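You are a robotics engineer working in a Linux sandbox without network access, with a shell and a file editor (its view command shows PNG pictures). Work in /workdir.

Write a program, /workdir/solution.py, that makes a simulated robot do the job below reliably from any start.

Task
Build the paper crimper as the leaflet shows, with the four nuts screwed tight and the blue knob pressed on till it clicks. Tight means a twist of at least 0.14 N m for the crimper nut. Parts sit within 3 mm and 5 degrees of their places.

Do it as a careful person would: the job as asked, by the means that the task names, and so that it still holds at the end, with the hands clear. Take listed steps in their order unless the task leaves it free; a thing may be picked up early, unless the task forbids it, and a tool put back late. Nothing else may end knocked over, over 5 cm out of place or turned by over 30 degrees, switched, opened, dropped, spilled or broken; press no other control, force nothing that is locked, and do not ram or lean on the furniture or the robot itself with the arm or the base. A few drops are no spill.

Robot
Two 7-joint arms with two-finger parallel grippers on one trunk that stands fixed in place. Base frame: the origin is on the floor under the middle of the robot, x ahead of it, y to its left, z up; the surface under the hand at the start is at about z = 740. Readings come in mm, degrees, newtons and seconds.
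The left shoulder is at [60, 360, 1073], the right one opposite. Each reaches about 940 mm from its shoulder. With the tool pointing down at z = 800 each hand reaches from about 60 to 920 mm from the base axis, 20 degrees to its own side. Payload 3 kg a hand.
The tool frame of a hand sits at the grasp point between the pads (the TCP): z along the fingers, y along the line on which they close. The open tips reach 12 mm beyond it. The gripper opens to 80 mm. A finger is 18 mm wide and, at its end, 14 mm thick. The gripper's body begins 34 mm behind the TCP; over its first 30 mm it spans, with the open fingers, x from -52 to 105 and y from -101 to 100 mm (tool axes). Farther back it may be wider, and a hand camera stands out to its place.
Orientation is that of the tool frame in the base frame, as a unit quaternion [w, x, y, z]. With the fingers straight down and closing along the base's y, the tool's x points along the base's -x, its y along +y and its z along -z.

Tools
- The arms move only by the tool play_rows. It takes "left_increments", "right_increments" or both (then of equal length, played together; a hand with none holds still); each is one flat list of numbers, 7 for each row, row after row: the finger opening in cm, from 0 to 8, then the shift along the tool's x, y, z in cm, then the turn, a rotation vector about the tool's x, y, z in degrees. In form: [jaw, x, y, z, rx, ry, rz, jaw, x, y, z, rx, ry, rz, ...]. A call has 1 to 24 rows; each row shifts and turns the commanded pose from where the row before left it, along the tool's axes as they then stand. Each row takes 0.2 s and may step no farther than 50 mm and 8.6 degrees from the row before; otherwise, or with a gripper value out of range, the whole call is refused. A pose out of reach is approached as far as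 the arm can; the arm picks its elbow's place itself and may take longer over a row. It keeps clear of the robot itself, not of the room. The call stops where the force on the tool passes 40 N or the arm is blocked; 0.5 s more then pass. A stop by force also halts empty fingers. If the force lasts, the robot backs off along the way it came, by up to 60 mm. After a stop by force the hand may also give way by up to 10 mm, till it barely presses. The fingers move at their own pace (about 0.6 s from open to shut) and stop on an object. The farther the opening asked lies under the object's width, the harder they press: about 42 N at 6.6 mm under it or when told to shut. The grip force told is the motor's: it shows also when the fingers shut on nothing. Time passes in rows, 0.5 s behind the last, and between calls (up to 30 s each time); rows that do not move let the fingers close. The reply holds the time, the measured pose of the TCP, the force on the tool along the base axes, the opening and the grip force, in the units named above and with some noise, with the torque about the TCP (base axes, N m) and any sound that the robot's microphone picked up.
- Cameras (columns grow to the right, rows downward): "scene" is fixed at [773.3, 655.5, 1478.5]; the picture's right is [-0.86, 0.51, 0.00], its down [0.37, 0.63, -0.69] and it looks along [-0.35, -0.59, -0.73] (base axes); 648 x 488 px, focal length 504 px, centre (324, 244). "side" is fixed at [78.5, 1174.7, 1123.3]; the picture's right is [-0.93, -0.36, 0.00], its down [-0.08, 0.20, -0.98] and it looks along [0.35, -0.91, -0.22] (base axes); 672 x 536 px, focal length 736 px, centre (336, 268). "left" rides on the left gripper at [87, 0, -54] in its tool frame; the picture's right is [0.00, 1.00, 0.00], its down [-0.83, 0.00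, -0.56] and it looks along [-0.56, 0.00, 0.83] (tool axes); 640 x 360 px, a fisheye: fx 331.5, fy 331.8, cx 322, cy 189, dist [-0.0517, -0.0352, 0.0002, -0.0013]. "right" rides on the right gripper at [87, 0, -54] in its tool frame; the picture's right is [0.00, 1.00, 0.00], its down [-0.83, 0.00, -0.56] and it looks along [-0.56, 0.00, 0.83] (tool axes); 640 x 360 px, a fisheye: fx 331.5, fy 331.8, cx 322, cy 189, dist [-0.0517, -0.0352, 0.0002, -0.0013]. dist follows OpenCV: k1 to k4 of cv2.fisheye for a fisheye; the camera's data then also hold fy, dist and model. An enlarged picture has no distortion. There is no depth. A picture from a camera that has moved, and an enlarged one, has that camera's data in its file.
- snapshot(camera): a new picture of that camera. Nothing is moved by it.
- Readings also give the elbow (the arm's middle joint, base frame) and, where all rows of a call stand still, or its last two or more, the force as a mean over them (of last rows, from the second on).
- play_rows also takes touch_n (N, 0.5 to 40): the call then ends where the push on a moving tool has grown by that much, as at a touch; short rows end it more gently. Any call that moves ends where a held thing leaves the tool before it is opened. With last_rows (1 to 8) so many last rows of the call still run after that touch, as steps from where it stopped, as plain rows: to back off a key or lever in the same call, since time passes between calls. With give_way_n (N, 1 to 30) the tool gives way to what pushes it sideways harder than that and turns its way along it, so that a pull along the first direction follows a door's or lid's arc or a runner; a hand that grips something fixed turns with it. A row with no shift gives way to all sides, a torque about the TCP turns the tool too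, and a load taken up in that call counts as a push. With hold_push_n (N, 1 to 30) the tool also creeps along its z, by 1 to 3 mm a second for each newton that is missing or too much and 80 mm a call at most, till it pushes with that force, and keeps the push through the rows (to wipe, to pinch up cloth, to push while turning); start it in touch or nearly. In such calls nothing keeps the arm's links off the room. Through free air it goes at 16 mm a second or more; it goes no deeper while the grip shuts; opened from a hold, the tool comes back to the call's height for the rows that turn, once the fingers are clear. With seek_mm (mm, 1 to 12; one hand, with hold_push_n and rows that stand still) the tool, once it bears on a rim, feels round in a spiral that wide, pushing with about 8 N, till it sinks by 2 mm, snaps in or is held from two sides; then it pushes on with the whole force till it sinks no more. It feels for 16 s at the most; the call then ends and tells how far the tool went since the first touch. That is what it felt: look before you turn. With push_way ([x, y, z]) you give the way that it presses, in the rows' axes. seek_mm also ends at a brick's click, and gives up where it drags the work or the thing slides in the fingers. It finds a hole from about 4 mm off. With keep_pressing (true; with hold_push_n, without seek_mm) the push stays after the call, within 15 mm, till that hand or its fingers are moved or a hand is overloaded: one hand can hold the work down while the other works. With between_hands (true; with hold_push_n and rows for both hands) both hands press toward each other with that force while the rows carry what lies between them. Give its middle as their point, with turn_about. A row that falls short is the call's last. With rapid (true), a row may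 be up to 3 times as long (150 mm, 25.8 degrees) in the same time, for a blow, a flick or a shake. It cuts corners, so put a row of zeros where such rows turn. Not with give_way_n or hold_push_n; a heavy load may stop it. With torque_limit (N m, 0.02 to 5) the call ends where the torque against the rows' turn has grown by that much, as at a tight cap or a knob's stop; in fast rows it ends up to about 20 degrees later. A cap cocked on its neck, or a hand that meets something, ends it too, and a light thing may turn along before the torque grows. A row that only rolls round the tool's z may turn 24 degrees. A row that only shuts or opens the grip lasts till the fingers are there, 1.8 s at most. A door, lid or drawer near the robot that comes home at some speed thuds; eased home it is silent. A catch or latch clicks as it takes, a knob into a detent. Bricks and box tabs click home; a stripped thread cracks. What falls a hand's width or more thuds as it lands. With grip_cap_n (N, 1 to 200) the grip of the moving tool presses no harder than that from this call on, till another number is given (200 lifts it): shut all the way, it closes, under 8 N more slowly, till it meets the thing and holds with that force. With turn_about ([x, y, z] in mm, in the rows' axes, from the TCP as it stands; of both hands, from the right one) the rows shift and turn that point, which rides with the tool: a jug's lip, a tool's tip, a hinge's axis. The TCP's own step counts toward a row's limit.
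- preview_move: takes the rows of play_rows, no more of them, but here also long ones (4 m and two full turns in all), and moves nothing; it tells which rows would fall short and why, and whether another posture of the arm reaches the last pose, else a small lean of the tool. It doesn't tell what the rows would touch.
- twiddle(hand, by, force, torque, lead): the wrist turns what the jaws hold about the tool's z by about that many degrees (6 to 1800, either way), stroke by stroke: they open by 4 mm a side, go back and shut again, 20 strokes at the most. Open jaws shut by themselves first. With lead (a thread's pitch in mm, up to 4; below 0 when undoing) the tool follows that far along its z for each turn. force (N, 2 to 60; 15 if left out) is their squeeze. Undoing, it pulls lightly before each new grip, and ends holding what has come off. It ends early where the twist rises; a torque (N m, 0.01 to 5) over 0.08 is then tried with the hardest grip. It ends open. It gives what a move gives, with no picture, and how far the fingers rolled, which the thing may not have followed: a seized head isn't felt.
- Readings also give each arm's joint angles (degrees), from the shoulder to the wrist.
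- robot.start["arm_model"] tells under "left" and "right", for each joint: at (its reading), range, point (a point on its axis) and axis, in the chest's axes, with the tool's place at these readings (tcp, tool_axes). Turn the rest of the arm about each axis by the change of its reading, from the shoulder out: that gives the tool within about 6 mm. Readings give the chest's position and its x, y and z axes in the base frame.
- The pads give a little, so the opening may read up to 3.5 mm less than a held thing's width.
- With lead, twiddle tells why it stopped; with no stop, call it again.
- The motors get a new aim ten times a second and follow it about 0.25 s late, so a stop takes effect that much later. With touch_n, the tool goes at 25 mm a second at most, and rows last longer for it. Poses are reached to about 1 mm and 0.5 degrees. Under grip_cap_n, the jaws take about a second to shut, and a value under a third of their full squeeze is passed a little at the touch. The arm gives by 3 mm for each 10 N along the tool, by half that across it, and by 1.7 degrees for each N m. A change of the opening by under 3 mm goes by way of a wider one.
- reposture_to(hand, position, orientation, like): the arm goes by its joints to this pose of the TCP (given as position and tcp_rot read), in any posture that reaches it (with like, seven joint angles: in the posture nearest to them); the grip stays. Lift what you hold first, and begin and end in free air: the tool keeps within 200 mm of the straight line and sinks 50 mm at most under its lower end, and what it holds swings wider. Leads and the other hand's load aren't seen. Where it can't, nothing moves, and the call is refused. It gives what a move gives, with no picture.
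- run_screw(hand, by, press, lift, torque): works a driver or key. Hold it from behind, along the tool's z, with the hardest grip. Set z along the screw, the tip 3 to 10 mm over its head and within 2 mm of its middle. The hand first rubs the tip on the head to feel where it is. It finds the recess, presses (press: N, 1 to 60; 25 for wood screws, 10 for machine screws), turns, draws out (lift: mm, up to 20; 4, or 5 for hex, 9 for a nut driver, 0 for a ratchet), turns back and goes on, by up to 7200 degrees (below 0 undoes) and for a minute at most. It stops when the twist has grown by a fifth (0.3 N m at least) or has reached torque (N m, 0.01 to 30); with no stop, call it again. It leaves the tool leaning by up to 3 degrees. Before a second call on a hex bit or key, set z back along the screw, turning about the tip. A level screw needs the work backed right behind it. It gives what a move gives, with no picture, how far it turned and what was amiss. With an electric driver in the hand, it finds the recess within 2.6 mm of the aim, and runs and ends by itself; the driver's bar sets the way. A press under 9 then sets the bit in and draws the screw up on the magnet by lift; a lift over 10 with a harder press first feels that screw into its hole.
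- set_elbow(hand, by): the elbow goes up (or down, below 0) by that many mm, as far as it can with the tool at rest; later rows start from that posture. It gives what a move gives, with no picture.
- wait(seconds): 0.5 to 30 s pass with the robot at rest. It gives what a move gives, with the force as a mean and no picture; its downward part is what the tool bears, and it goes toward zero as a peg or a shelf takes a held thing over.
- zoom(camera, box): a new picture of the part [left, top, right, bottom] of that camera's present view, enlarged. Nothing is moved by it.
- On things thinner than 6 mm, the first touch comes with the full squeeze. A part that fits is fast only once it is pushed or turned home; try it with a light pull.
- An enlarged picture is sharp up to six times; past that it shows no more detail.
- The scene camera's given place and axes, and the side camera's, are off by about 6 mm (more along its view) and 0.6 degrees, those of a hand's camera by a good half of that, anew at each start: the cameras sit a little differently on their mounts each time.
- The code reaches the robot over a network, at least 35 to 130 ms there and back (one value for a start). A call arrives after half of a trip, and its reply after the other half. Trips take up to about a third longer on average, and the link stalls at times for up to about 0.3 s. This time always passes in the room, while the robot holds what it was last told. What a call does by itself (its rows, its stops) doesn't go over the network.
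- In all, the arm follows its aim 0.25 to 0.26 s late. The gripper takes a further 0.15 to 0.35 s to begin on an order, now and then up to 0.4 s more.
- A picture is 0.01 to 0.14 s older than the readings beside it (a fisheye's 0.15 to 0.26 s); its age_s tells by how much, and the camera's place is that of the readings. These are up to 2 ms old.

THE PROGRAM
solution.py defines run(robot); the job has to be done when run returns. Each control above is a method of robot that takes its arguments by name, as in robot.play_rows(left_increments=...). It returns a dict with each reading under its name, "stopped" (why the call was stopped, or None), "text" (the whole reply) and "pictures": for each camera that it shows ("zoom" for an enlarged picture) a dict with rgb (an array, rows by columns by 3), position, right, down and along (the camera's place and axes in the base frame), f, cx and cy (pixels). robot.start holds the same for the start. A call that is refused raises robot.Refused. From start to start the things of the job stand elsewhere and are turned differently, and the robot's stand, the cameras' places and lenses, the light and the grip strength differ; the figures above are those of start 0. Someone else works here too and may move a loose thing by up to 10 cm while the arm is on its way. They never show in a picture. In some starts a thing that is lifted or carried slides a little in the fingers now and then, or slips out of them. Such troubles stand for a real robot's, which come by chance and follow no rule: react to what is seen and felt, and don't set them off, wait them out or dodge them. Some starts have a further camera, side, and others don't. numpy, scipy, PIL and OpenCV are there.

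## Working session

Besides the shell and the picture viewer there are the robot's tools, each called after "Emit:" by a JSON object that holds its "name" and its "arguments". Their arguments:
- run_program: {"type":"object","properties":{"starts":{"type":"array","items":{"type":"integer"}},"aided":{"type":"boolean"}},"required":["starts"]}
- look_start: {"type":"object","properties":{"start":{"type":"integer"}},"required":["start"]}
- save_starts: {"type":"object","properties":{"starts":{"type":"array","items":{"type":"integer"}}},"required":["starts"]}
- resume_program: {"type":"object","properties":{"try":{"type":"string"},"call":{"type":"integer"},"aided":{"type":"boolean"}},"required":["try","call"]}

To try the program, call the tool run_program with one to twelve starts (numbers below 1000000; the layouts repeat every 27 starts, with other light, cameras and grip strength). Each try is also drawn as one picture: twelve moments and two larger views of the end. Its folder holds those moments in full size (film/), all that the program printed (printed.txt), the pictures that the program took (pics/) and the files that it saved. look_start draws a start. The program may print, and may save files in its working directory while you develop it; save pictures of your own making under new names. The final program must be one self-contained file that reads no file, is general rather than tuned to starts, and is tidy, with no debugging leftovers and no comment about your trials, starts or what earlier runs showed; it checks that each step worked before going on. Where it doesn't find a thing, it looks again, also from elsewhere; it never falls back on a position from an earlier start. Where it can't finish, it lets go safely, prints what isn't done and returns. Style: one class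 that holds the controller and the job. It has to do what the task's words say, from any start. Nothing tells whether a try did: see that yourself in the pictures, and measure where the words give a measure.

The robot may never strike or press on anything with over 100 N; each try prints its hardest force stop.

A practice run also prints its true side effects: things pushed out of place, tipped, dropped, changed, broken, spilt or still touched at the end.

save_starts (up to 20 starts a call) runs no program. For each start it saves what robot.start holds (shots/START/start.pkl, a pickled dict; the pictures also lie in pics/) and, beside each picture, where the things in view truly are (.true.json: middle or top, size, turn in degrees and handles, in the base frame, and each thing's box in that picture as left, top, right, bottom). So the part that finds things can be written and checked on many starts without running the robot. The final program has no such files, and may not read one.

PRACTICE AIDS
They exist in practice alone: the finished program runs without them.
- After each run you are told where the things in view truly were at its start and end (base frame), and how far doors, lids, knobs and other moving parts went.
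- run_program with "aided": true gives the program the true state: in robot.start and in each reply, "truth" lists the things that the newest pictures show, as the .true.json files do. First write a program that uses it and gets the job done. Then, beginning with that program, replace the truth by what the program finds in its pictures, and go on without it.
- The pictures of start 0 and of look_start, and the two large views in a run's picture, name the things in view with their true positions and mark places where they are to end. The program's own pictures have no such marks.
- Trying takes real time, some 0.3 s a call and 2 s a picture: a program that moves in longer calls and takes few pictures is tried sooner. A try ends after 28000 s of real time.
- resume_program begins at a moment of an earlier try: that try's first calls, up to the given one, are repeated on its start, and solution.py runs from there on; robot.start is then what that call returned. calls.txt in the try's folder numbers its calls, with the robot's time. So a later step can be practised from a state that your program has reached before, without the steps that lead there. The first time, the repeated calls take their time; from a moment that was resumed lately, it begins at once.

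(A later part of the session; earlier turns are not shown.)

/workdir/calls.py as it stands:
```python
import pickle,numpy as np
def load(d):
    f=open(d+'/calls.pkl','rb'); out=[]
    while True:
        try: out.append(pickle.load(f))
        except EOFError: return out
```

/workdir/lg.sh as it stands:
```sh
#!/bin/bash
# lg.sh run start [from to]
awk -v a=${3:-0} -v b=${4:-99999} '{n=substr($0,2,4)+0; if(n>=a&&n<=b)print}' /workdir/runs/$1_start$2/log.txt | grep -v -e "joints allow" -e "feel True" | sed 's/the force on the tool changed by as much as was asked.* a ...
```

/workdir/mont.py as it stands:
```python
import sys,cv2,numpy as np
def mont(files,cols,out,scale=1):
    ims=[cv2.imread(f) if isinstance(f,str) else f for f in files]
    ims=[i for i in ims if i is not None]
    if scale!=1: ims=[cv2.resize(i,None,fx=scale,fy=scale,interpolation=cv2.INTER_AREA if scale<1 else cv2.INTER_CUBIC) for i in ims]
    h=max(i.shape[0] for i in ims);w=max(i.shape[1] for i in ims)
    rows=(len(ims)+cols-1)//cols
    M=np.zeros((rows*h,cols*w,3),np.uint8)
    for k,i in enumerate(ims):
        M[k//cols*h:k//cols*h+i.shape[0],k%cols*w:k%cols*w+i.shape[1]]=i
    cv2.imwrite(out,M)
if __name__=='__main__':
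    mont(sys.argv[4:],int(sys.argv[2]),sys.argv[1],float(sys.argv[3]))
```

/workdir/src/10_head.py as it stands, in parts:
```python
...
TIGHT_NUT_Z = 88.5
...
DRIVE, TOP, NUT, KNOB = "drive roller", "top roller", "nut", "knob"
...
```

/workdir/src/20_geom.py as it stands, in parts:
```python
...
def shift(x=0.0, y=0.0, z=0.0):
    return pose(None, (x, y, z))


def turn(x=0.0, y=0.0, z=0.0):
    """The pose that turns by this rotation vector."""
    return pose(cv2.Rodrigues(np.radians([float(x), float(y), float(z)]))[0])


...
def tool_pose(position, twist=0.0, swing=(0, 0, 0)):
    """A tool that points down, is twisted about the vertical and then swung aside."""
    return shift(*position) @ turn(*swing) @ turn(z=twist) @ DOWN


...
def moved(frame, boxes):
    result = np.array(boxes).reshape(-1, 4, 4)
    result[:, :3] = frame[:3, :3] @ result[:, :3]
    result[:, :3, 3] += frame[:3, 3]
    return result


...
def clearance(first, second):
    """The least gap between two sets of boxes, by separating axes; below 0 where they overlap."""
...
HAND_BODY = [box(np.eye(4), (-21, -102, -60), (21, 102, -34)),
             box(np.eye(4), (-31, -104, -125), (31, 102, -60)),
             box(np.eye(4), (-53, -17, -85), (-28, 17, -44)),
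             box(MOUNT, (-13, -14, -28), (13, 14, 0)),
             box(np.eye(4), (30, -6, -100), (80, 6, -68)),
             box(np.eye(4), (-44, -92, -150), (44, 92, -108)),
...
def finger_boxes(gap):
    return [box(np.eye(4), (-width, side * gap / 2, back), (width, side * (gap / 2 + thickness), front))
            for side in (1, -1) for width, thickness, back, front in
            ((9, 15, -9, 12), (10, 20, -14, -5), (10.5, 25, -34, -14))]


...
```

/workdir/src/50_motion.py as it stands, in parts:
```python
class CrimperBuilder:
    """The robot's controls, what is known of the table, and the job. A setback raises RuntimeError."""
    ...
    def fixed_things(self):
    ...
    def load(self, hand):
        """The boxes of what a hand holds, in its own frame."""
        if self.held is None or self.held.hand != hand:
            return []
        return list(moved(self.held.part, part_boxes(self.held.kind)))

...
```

```bash
cd /workdir; export OPENBLAS_NUM_THREADS=1; ./lg.sh 018 7 825 843 | cut -c1-170; cat > t_knob.py <<'E'
import glob,pickle,time
exec(''.join(open(f).read() for f in sorted(glob.glob('/workdir/src/[1-8]*.py'))))
np.set_printoptions(precision=1,suppress=True,linewidth=170)
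d=pickle.load(open('shots/7/start.pkl','rb'))
b=CrimperBuilder(SimpleNamespace(start=d))
b.base=shift(446.6,-29.9,749.1)@turn(z=-1); b.board=shift(448.4,-30.1,749); b.leaflet=shift(613.7,-49.5,740)
for s in b.seats[:-1]:
    s.filled=True
    if s.kind==NUT: s.frame[2,3]=TIGHT_NUT_Z
seat=b.seats[-1]; things=b.fixed_things(); shape=HAND_BODY+finger_boxes(49)
for lean in (30,45,52,60,68,75,90):
  for back in (2,4.5,7):
    for tw in (-90,90):
        tool=b.base@tool_pose((0,-108,38),tw,(lean,0,0))@shift(z=-back)
        c=[(round(clearance([x],[t]),1),i,j) for i,x in enumerate(moved(tool,shape)) for j,t in enumerate(things)]
        print(lean,back,tw,[(float(a),i,j) for a,i,j in sorted(c)[:3]])
E
python t_knob.py
```

```text
[ 828 1571.2] measure left base sc 0.55 d [-0.2 -0.1 0. ] r [-0. -0. -0.3] -> [446.6 -29.9 749.2] head -1.0 lean 0.0 | err [0.6 0.1 0.2] tyaw -91.0 ttilt 0
[ 829 1571.2] measure left nut sc 0.59 d [-1.3 0.1 -0.4] r [-0.1 -0.8 -0. ] -> [419.2 -91.3 839.3] head -1.0 lean 0.8 | err [-0.8 -0.3 1.3] tyaw -17.0 ttilt 0
[ 829 1571.2] height_in 1.6
[ 829 1571.2] STEP fill knob cpu 102 wall 3167
[ 843 1586.2] lying score 0.52 off 4.5
[ 843 1586.2] inspect knob [567. -23.] sc 1.00 -> [556.3 -16.6 766.1] head -13.7 lean 2.2 | err [-0.7 0.4 2.1] tyaw 166.0 ttilt 0
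[ 843 1586.2] choose none 0.0s
[ 843 1586.2] choose none 42.3s
[ 843 1586.2] choose none 0.1s
[ 843 1586.2] choose none 0.1s
30 2 -90 [(19.5, 7, 15), (19.5, 8, 15), (19.5, 9, 15)]
30 2 90 [(13.3, 2, 24), (13.3, 2, 25), (19.5, 7, 15)]
30 4.5 -90 [(19.5, 7, 15), (19.5, 8, 15), (19.5, 9, 15)]
30 4.5 90 [(15.8, 2, 24), (15.8, 2, 25), (19.5, 7, 15)]
30 7 -90 [(19.5, 7, 15), (19.5, 8, 15), (19.5, 10, 15)]
30 7 90 [(18.3, 2, 24), (18.3, 2, 25), (19.5, 7, 15)]
45 2 -90 [(11.2, 2, 4), (19.5, 7, 15), (19.5, 8, 15)]
45 2 90 [(2.6, 3, 0), (11.6, 3, 1), (19.5, 7, 15)]
45 4.5 -90 [(12.9, 2, 4), (19.5, 7, 15), (19.5, 8, 15)]
45 4.5 90 [(4.4, 3, 0), (13.4, 3, 1), (19.5, 7, 15)]
45 7 -90 [(14.7, 2, 4), (19.5, 7, 15), (19.5, 8, 15)]
45 7 90 [(6.2, 3, 0), (15.2, 3, 1), (19.5, 7, 15)]
52 2 -90 [(2.7, 2, 4), (19.5, 7, 15), (19.5, 8, 15)]
52 2 90 [(-9.8, 3, 0), (-0.8, 3, 1), (18.2, 4, 0)]
52 4.5 -90 [(4.2, 2, 4), (19.5, 7, 15), (19.5, 8, 15)]
52 4.5 90 [(-8.2, 3, 0), (0.8, 3, 1), (19.5, 7, 15)]
52 7 -90 [(5.7, 2, 4), (19.5, 7, 15), (19.5, 8, 15)]
52 7 90 [(-6.7, 3, 0), (2.3, 3, 1), (19.5, 7, 15)]
60 2 -90 [(2.0, 2, 4), (15.2, 2, 0), (19.5, 7, 15)]
60 2 90 [(-24.9, 3, 0), (-16.1, 3, 1), (3.8, 4, 0)]
60 4.5 -90 [(2.0, 2, 4), (16.5, 2, 0), (19.5, 7, 15)]
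60 4.5 90 [(-23.9, 3, 0), (-14.9, 3, 1), (5.1, 4, 0)]
60 7 -90 [(2.0, 2, 4), (17.7, 2, 0), (19.5, 7, 15)]
60 7 90 [(-22.6, 3, 0), (-13.6, 3, 1), (6.3, 4, 0)]
68 2 -90 [(2.0, 2, 4), (6.2, 2, 0), (10.6, 1, 4)]
68 2 90 [(-22.2, 3, 1), (-12.2, 3, 0), (-9.9, 4, 0)]
68 4.5 -90 [(2.0, 2, 4), (7.1, 2, 0), (11.5, 1, 4)]
68 4.5 90 [(-23.1, 3, 1), (-13.1, 3, 0), (-8.9, 4, 0)]
68 7 -90 [(2.0, 2, 4), (8.1, 2, 0), (12.5, 1, 4)]
68 7 90 [(-24.1, 3, 1), (-14.1, 3, 0), (-8.0, 4, 0)]
75 2 -90 [(-1.2, 2, 0), (2.0, 2, 4), (2.2, 1, 4)]
75 2 90 [(-21.1, 4, 0), (-12.1, 4, 1), (-11.9, 3, 1)]
75 4.5 -90 [(-0.5, 2, 0), (2.0, 2, 4), (2.9, 1, 4)]
75 4.5 90 [(-20.4, 4, 0), (-12.5, 3, 1), (-11.4, 4, 1)]
75 7 -90 [(0.1, 2, 0), (2.0, 2, 4), (3.5, 1, 4)]
75 7 90 [(-19.8, 4, 0), (-13.2, 3, 1), (-10.8, 4, 1)]
90 2 -90 [(-29.1, 6, 5), (-14.9, 2, 0), (-14.0, 1, 6)]
90 2 90 [(-32.9, 4, 1), (-29.1, 6, 5), (-28.1, 4, 0)]
90 4.5 -90 [(-29.1, 6, 5), (-14.9, 2, 0), (-11.5, 1, 6)]
90 4.5 90 [(-32.9, 4, 1), (-29.1, 6, 5), (-28.1, 4, 0)]
90 7 -90 [(-29.1, 6, 5), (-14.9, 2, 0), (-9.0, 1, 6)]
90 7 90 [(-32.9, 4, 1), (-29.1, 6, 5), (-28.1, 4, 0)]
```

```bash
cd /workdir; ./lg.sh 018 18 770 835 | cut -c1-175; ./lg.sh 018 15 870 892 | cut -c1-175;  ./lg.sh 018 22 0 60 | cut -c1-175 | head; ./lg.sh 018 8 525 536 | cut -c1-175; ./lg.sh 018 8 625 639 | cut -c1-175;  ./lg.sh 018 12 595 607 | cut -c1-175
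```

```text
[ 772 1234.0] measure left base sc 0.41 d [-0.4 0. 0.2] r [0. 0. 0.2] -> [495.5 -29. 749.3] head -0.2 lean 0.0 | err [-0.4 -0. 0.3] tyaw -90.0 ttilt 0
[ 773 1234.0] measure left nut sc 0.73 d [ 0.5 -0. -0.3] r [0. 0.1 0. ] -> [520.2 -91. 870.1] head 119.5 lean 0.3 | err [1.2 0. 2.1] tyaw -136.0 ttilt 0
[ 778 1239.5] stopped: stopped in row 4 (left hand): the force on the tool changed by as much at [517.6 -92.1 857.8] F [ 4.3 -3. -0.8]
[ 778 1239.5] feel False off [ 0.9 -0.2 3.4] rot [-0. -0. 0.1] F [ 4.3 -3. -0.8]
[ 778 1239.5] let_go gap 19.8 part [521.2 -91.3 846.1] head 120.0 lean 0.1 | err [0.2 0.7 2.1] tyaw -140.0 ttilt 0
[ 787 1251.3] measure left base sc 0.35 d [1.2 0.2 0.1] r [ 0. -0. 0.1] -> [496.8 -28.8 749.2] head -0.1 lean 0.0 | err [0.7 0.2 0.2] tyaw -90.0 ttilt 0
[ 788 1251.3] measure left base sc 0.39 d [1.1 0. 0. ] r [ 0. -0. -0.] -> [496.6 -29. 749.2] head -0.2 lean 0.0 | err [0.6 0. 0.2] tyaw -90.0 ttilt 0
[ 789 1251.3] measure left base sc 0.38 d [1. 0. 0.] r [ 0. -0. -0.1] -> [496.6 -29. 749.2] head -0.3 lean 0.0 | err [0.6 0. 0.2] tyaw -90.0 ttilt 0
[ 789 1251.3] SETBACK the base is not where it was
[ 789 1251.3] STEP fill nut cpu 100 wall 2447
[ 792 1254.1] measure left base sc 0.31 d [1.1 0.1 0. ] r [ 0. -0. 0.2] -> [496.6 -28.9 749.2] head -0.0 lean 0.0 | err [0.6 0.1 0.2] tyaw -90.0 ttilt 0
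[ 793 1254.1] measure left base sc 0.39 d [ 0.9 -0.1 0. ] r [ 0. -0. -0.1] -> [496.4 -29.1 749.2] head -0.3 lean 0.0 | err [ 0.4 -0.1 0.2] tyaw -90.0 ttilt 0
[ 794 1254.1] measure left base sc 0.39 d [ 0.9 -0.2 0. ] r [ 0. -0. -0.1] -> [496.4 -29.2 749.2] head -0.3 lean 0.0 | err [ 0.4 -0.2 0.2] tyaw -90.0 ttilt 0
[ 794 1254.1] SETBACK the base is not where it was
[ 794 1254.1] STEP fill nut cpu 101 wall 2457
[ 797 1257.0] measure left base sc 0.36 d [0.9 0.2 0. ] r [ 0. -0. 0.2] -> [496.4 -28.9 749.2] head -0.0 lean 0.0 | err [0.4 0.1 0.2] tyaw -90.0 ttilt 0
[ 798 1257.0] measure left base sc 0.35 d [ 0.5 -0.2 0. ] r [-0. -0. -0.1] -> [496. -29.3 749.2] head -0.3 lean 0.0 | err [ 0. -0.3 0.2] tyaw -90.0 ttilt 0
[ 799 1257.0] measure left base sc 0.37 d [ 0.5 -0.2 0. ] r [-0. -0. -0.2] -> [496.1 -29.2 749.2] head -0.3 lean 0.0 | err [ 0.1 -0.2 0.2] tyaw -90.0 ttilt 0
[ 799 1257.0] SETBACK the base is not where it was
[ 799 1257.0] survey
[ 825 1287.9] surveyed base [495.4 -29.4 749.1] head -0.2 lean 0.0 | err [-0.6 -0.4 0.1] tyaw -90.0 ttilt 0 board [497.2 -30.3 749.1] leaflet [662.3 -30.5 740.1]
[ 825 1287.9] sightings knob 479,93 0.98; 483,77 0.89; 487,77 0.75
[ 825 1287.9] STEP fill nut cpu 114 wall 2517
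[ 828 1301.7] measure left base sc 0.32 d [0.9 0.2 0.1] r [-0. -0. -0.1] -> [496.3 -29.2 749.2] head -0.3 lean 0.0 | err [ 0.3 -0.2 0.2] tyaw -90.0 ttilt 0
[ 829 1301.7] measure left base sc 0.38 d [ 1.1 -0. 0. ] r [-0. -0. -0.] -> [496.5 -29.4 749.2] head -0.2 lean 0.0 | err [ 0.5 -0.4 0.2] tyaw -90.0 ttilt 0
[ 830 1301.7] measure left base sc 0.37 d [ 1. -0.1 0. ] r [-0. -0. -0.1] -> [496.4 -29.5 749.2] head -0.2 lean 0.0 | err [ 0.4 -0.5 0.2] tyaw -90.0 ttilt 0
[ 830 1301.7] SETBACK the base is not where it was
[ 830 1301.7] STEP fill nut cpu 115 wall 2534
[ 833 1304.5] measure left base sc 0.30 d [1. 0.4 0. ] r [ 0. -0. 0.1] -> [496.4 -29. 749.2] head -0.1 lean 0.0 | err [0.4 0. 0.2] tyaw -90.0 ttilt 0
[ 834 1304.5] measure left base sc 0.41 d [0.7 0.1 0. ] r [-0. -0. -0.2] -> [496.1 -29.3 749.2] head -0.3 lean 0.0 | err [ 0.1 -0.3 0.2] tyaw -90.0 ttilt 0
[ 835 1304.5] measure left nut sc 0.64 d [-1.1 0. 5.4] r [ 0. -0.8 -0. ] -> [519.6 -91.5 845.1] head -0.3 lean 0.8 | err [-1.4 0.5 1.1] tyaw -139.0 ttilt 0
[ 835 1304.5] height_in 7.4
[ 871 1449.7] stopped: stopped in row 3 (left hand): the force on the tool changed by as much at [469.7 -92.5 862.2] F [1.3 0.6 0.9]
[ 871 1449.7] feel False off [ 0.3 0.3 12.9] rot [-0.1 0.1 -0. ] F [1.3 0.6 0.9]
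[ 872 1455.5] stopped: stopped in row 3 (left hand): it sank and bears again, or is held from at [470.1 -92.4 852.1] F [ 0.2 0.3 -0.5]
[ 872 1455.5] let_go gap 20.9 part [472.2 -90.8 845.1] head -149.4 lean 0.2 | err [0.2 1.2 1.1] tyaw -22.0 ttilt 0
[ 880 1465.8] measure left base sc 0.39 d [ 0.5 -0.2 0.1] r [ 0. -0. 0.] -> [446.2 -29.7 748.9] head 0.7 lean 0.0 | err [ 0.2 0.3 -0.1] tyaw -89.0 ttilt 0
[ 881 1465.8] measure left base sc 0.39 d [ 0.4 -0.5 0.1] r [ 0. -0. 0.] -> [446.1 -30. 748.8] head 0.7 lean 0.0 | err [ 0.1 -0. -0.2] tyaw -89.0 ttilt 0
[ 882 1465.8] measure left base sc 0.38 d [ 0.4 -0.5 0.1] r [ 0. -0. 0.] -> [446.1 -30.1 748.8] head 0.7 lean 0.0 | err [ 0.1 -0.1 -0.2] tyaw -89.0 ttilt 0
[ 882 1465.8] SETBACK the base is not where it was
[ 882 1465.8] STEP fill nut cpu 123 wall 2841
[ 885 1469.0] measure left base sc 0.37 d [ 0.6 -0.3 0.1] r [ 0. -0. 0.1] -> [446.3 -29.8 748.9] head 0.8 lean 0.0 | err [ 0.3 0.2 -0.1] tyaw -89.0 ttilt 0
[ 886 1469.0] measure left base sc 0.41 d [ 0.4 -0.4 0.1] r [ 0. -0. 0.1] -> [446.1 -29.9 748.8] head 0.8 lean 0.0 | err [ 0.1 0.1 -0.2] tyaw -89.0 ttilt 0
[ 887 1469.0] measure left nut sc 0.59 d [-1.1 -0.3 5.3] r [ 0.1 -0.9 -0. ] -> [470.9 -91.9 844.6] head 0.8 lean 0.9 | err [-1.1 0.1 0.6] tyaw -22.0 ttilt 0
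[ 887 1469.0] height_in 7.3
[ 892 1539.4] text twiddle fingers rolled: 1170.0 | strokes: 7
[ 0 0.0] STEP get_ready cpu 1 wall 0
[ 0 0.0] survey
[ 26 25.5] SETBACK the base was not found
[ 26 25.5] STEP get_ready cpu 9 wall 59
[ 26 25.5] survey
[ 53 58.4] surveyed base [ 492.6 -131.6 749. ] head 0.2 lean 0.0 | err [-5.4 -1.6 0. ] tyaw -90.0 ttilt 0 board [ 494. -127.1 749. ] leaflet [ 659.4 -127. 740. ]
[ 53 58.4] sightings lower bearing 419,57 0.92; 411,57 0.91; 503,253 0.86
[ 53 58.4] sightings bearing cap 655,117 1.00; 643,113 1.00; 575,13 0.99; 587,17 0.96; 655,117 0.88
[ 53 58.4] sightings knob 611,-283 1.00
[ 53 58.4] sightings nut 615,-83 1.00; 363,-19 1.00; 603,-87 1.00; 455,277 0.96; 347,169 0.96; 607,273 0.59; 415,-139 0.50; 383,-79 0.46
[ 529 708.1] measure right nut sc 0.68 d [-0.3 -0.4 0.5] r [0.3 0.1 0. ] -> [554.4 111.8 758.7] head -19.7 lean 1.4 | err [-1.6 -0.2 2.7] tyaw 168.0 ttilt 0
[ 535 716.4] SETBACK the nut is not held as it should be
[ 535 716.4] STEP fill nut cpu 72 wall 1405
[ 627 943.9] lying score 0.63 off 2.3
[ 627 943.9] inspect nut [799. 257.] sc 0.96 -> [800.4 255.2 756.7] head 1.7 lean 1.7 | err [-0.6 0.2 0.7] tyaw -171.0 ttilt 0
[ 629 943.9] choose left w 22 cost 0.42 pick [800.2 255.2 764.2 -43.3 0.1 -1.7 0. ] place [622.3 -91.4 851.3 15.4 0. 0. -0. ] seat 0.2s
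[ 632 950.2] measure left nut sc 0.67 d [-0.1 0.8 0.7] r [-0.1 0.2 -0. ] -> [800.3 256.1 757.4] head 1.7 lean 1.5 | err [-0.7 1.1 1.4] tyaw -171.0 ttilt 0
[ 638 959.1] SETBACK the nut is not held as it should be
[ 638 959.1] STEP fill nut cpu 86 wall 1919
[ 595 820.9] lying score 0.44 off 1.7
[ 595 820.9] inspect nut [543. -19.] sc 0.94 -> [547.8 -24.1 756.7] head -9.4 lean 2.7 | err [-0.2 -0.1 0.7] tyaw -177.0 ttilt 0
[ 597 820.9] choose right w 22 cost 0.15 pick [548.7 -24.3 764.1 -9.4 2. 12.1 -0. ] place [473.5 -89.8 851.1 90.6 -15. -0.2 0. ] seat 0.1s
[ 600 826.3] measure right nut sc 0.62 d [-0.4 0. 0.6] r [0.2 0.2 0. ] -> [547.4 -24.1 757.3] head -9.4 lean 2.5 | err [-0.6 -0.1 1.3] tyaw -177.0 ttilt 0
[ 606 834.7] SETBACK the nut is not held as it should be
[ 607 834.7] choose right w 22 cost 0.15 pick [548.7 -24.3 764.1 -9.4 2. 12.1 -0. ] place [432.5 172.7 764.5 59.8 0. -0. 0. ] SPOT 1.7s
```

```bash
cd /workdir; python - <<'E'
from calls import load
import numpy as np
np.set_printoptions(precision=1,suppress=True,linewidth=200)
for st,h,a,b in ((8,'right',530,537),(8,'left',633,640),(12,'right',601,615),(12,'right',884,890),(21,'left',416,424)):
    print(st)
    for n,name,k,r in load(f'runs/018_start{st}'):
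        if a<=n<=b: print(' ',n,name,r['t'],r[h+'_position'],r[h+'_finger_gap'],r[h+'_grasp_force'],(r['stopped'] or '')[:70], r['text'].partition('heard')[2][:40])
E
./lg.sh 018 12 606 640 | cut -c1-175; grep -h "picked gap" runs/018_start*/log.txt | awk '{print int($NF*2)/2}' | sort -n | uniq -c | tr '\n' ';'; grep -h "measure.* base" runs/018_start*/log.txt | awk '{for(i=1;i<NF;i++) if($i=="sc") print int($(i+1)*20)/20}' | sort -n | uniq -c | tr '\n' ';'
```

```text
8
  530 play_rows 709.8 [554.1, 112.6, 805.0] 30.7 0.0  
  531 play_rows 711.6 [553.3, 111.6, 781.7] 30.7 0.1  
  532 play_rows 712.9 [554.6, 112.1, 765.1] 30.7 0.1  
  533 play_rows 714.5 [554.7, 112.2, 765.2] 0.0 25.2  
  534 play_rows 715.6 [554.9, 111.9, 780.3] 0.0 24.6  
  535 play_rows 716.4 [554.8, 111.8, 825.1] 0.0 25.1  
  536 play_rows 718.9 [605.0, -176.8, 963.0] 0.0 25.5  
  537 play_rows 721.1 [451.8, -441.8, 1019.7] 0.0 25.6  
8
  633 play_rows 951.9 [799.9, 256.0, 802.8] 30.4 0.1  
  634 play_rows 953.7 [799.8, 255.9, 780.9] 30.4 0.0  
  635 play_rows 955.1 [800.9, 256.7, 764.7] 30.4 0.2  
  636 play_rows 956.6 [801.0, 256.6, 765.0] 21.1 36.9  
  637 play_rows 957.6 [800.3, 256.9, 780.7] 21.1 37.1  
  638 play_rows 959.1 [799.8, 255.5, 823.2] 0.1 26.6  
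  640 play_rows 961.2 [750.4, 212.3, 880.9] 79.6 0.1  
12
  601 play_rows 828.0 [548.2, -24.0, 803.0] 30.5 0.0  
  602 play_rows 829.8 [548.9, -24.9, 780.9] 30.5 0.1  
  603 play_rows 831.3 [548.7, -24.3, 763.8] 30.5 0.1  
  604 play_rows 832.9 [548.8, -24.4, 763.8] 20.6 34.2  
  605 play_rows 833.8 [548.4, -24.6, 779.2] 20.6 34.4  
  606 play_rows 834.7 [548.8, -22.9, 824.9] 13.1 0.1  
  608 play_rows 837.6 [549.1, -23.3, 824.3] 0.0 26.4 stopped in row 1 (right hand): the held thing left the tool; the comma 
  610 play_rows 839.0 [538.4, -67.5, 904.5] 80.0 0.0  
  611 play_rows 839.8 [538.1, -66.8, 904.5] 80.0 0.1  
  612 play_rows 840.5 [538.1, -66.9, 904.5] 80.0 0.0  
  615 play_rows 842.2 [537.4, 21.8, 905.3] 80.0 0.0  
12
  884 play_rows 1524.6 [500.7, -286.6, 773.7] 40.1 34.0  
  885 play_rows 1525.6 [501.1, -287.7, 788.6] 40.3 34.0  
  886 play_rows 1526.3 [501.7, -286.8, 833.6] 40.3 33.5  
  887 play_rows 1528.5 [477.7, -249.4, 842.6] 40.3 33.9  
  888 play_rows 1530.9 [458.3, -203.8, 859.0] 40.3 34.0  
  889 play_rows 1533.9 [446.0, -165.6, 881.4] 0.1 24.4 stopped in row 8 (right hand): the held thing left the tool; the comma : thud
stopped in row 8 (right hand): th
  890 play_rows 1536.2 [438.9, -166.5, 958.1] 79.7 0.0  
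21
  416 play_rows 453.6 [495.6, 336.3, 795.4] 25.0 0.1  
  417 play_rows 455.3 [497.4, 335.0, 773.7] 25.0 0.0  
  418 play_rows 456.9 [496.9, 335.6, 756.6] 25.0 0.0  
  419 play_rows 458.4 [496.8, 335.6, 756.6] 15.5 21.0  
  420 play_rows 459.4 [496.7, 334.7, 771.9] 15.5 20.9  
  421 play_rows 460.2 [494.2, 334.1, 817.9] 15.5 21.0  
  422 play_rows 462.9 [538.2, 211.7, 874.4] 15.5 21.6  
  423 play_rows 465.7 [531.3, 53.3, 880.6] 0.0 16.6 stopped in row 9 (left hand): the held thing left the tool; the comman : thud
stopped in row 9 (left hand): the
[ 606 834.7] SETBACK the nut is not held as it should be
[ 607 834.7] choose right w 22 cost 0.15 pick [548.7 -24.3 764.1 -9.4 2. 12.1 -0. ] place [432.5 172.7 764.5 59.8 0. -0. 0. ] SPOT 1.7s
[ 608 837.6] stopped: stopped in row 1 (right hand): the held thing left the tool; the comma at [549.1 -23.3 824.3] F [1. 0. 0.3]
[ 608 837.6] STEP fill nut cpu 82 wall 1509
[ 618 843.0] lying score 0.46 off 1.1
[ 618 843.0] inspect nut [547. -23.] sc 0.99 -> [552.5 -12.4 757. ] head -4.0 lean 1.9 | err [-0.5 -0.4 1. ] tyaw -169.0 ttilt 0
[ 622 850.1] choose left w 22 cost 0.16 pick [553.6 -12.4 764.3 -4. 0.9 13. -0. ] place [422.3 31. 851.1 -89.4 15. 0.2 -0. ] seat 0.2s
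[ 628 858.9] measure left nut sc 0.57 d [-0.1 0.1 0.8] r [ 0.2 -0. 0. ] -> [552.4 -12.3 757.8] head -4.0 lean 2.0 | err [-0.6 -0.3 1.8] tyaw -169.0 ttilt 0
[ 634 867.4] picked gap 19.7
[ 640 874.2] measure left base sc 0.67 d [-0.5 -0.2 -0. ] r [-0. 0. 0.1] -> [447.4 -29.6 748.8] head 0.7 lean 0.0 | err [ 0.4 -0.6 -0.2] tyaw -89.0 ttilt 0
     11 15;     46 15.5;      1 16;     18 19.5;     10 20;     10 20.5;      9 21;      1 21.5;      2 24.5;     21 25;      1 25.5;     14 39.5;     21 40;      3 40.5;     12 69;      6 69.5;      3 0.3;     20 0.35;     37 0.4;     78 0.45;     93 0.5;     63 0.55;     51 0.6;     38 0.65;     54 0.7;     93 0.75;     48 0.8;      6 0.85;
```

```bash
cd /workdir; cat rp.py | head -60; python - <<'E'
import cv2,numpy as np
ims=[cv2.imread(f'runs/018_start{s}/m{n:04d}.jpg') for s,n in ((18,788),(15,881),(8,529),(8,632))]
cv2.imwrite('v/a.png',np.hstack([cv2.resize(i,(int(i.shape[1]*450/i.shape[0]),450)) for i in ims]))
E
```

```text
"""Offline replay of logged measurements."""
import pickle,glob,os,time,sys,json
exec(''.join(open(f).read() for f in sorted(glob.glob('/workdir/src/[1-8]*.py'))))
from mont import mont
np.set_printoptions(precision=1,suppress=True,linewidth=200)
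NAMES={NUT:"crimper nut",KNOB:"winding knob",BASE:"crimper base"}
class M(CrimperBuilder):
    def __init__(s,f):
        s.m=m=SimpleNamespace(**pickle.load(open(f,'rb'))); s.f=f
        s.pic=dict(m.pic,rgb=cv2.imdecode(m.png,1)); s.mount={m.hand:m.mount}
    def tool(s,h): return s.m.tool
    def gap(s,h): return s.m.gap
    def picture(s,h,points=None): return s.pic
    def redo(s,guess=None,spread=None):
        m=s.m; return s.measure(m.hand,m.kind,m.guess if guess is None else guess,m.spread if spread is None else spread,m.axes,m.hidden)
    def err(s,frame):
        m=s.m; p=apply(frame,(0,0,49 if m.kind==BASE else -13 if m.kind==DRIVE else 0))
        c=[t for t in m.truth if t['name']==NAMES.get(m.kind,m.kind)]
        if not c: return np.full(3,np.nan),{}
        t=min(c,key=lambda t:norm(t['centre']-p)); return p-t['centre'],t
def draw(v,kind,frame,txt='',size=500,rgb=None):
    im=np.exp(v.features@inv(FEATURE_MIX*np.float32([SHADING.get(kind,1),1,1])))-15
    im=np.uint8(255*(np.clip(im,0,255)/255)**.6*(.6+.4*v.open[...,None]))[:,:,::-1]
    k=size/max(im.shape[:2]); im=cv2.resize(im,None,fx=k,fy=k).copy()
    px,ac,sh=outline(MODELS[kind],v,frame[None])
    for p,a in zip(px[0][sh[0]],ac[0][sh[0]]):
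        t=a[::-1]*(1,-1)*2
        cv2.line(im,tuple(map(int,((p+.5)*k-t)*16-8)),tuple(map(int,((p+.5)*k+t)*16-8)),(0,255,0),1,cv2.LINE_AA,4)
    cv2.putText(im,txt,(3,14),0,0.45,(255,255,255),1,cv2.LINE_AA)
    return im
class Pics(CrimperBuilder):
    """Pictures of a run, as views."""
    def __init__(s,d):
        s.d=d; s.mount={}; s.off={}
        for f in sorted(glob.glob(d+'/m*.pkl')):
            m=pickle.load(open(f,'rb')); s.mount[m['hand']]=m['mount']; s.off[m['hand']]=m['pic']['position']-(m['tool']@MOUNT)[:3,3]; s.truth=m['truth']
    def load_pic(s,name,hand,gap=80):
        s.pic=json.load(open(f'{s.d}/pics/{name}.json')); s.pic['rgb']=cv2.imread(f'{s.d}/pics/{name}.png')[:,:,::-1].copy()
        R=(camera_of(s.pic)@inv(MOUNT))[:3,:3]; s.T=pose(R,s.pic['position']-R@MOUNT[:3,3]-s.off[hand]); s.g=gap; return s.pic
    def tool(s,h): return s.T
    def gap(s,h): return s.g
    def picture(s,h,points=None): return s.pic
```

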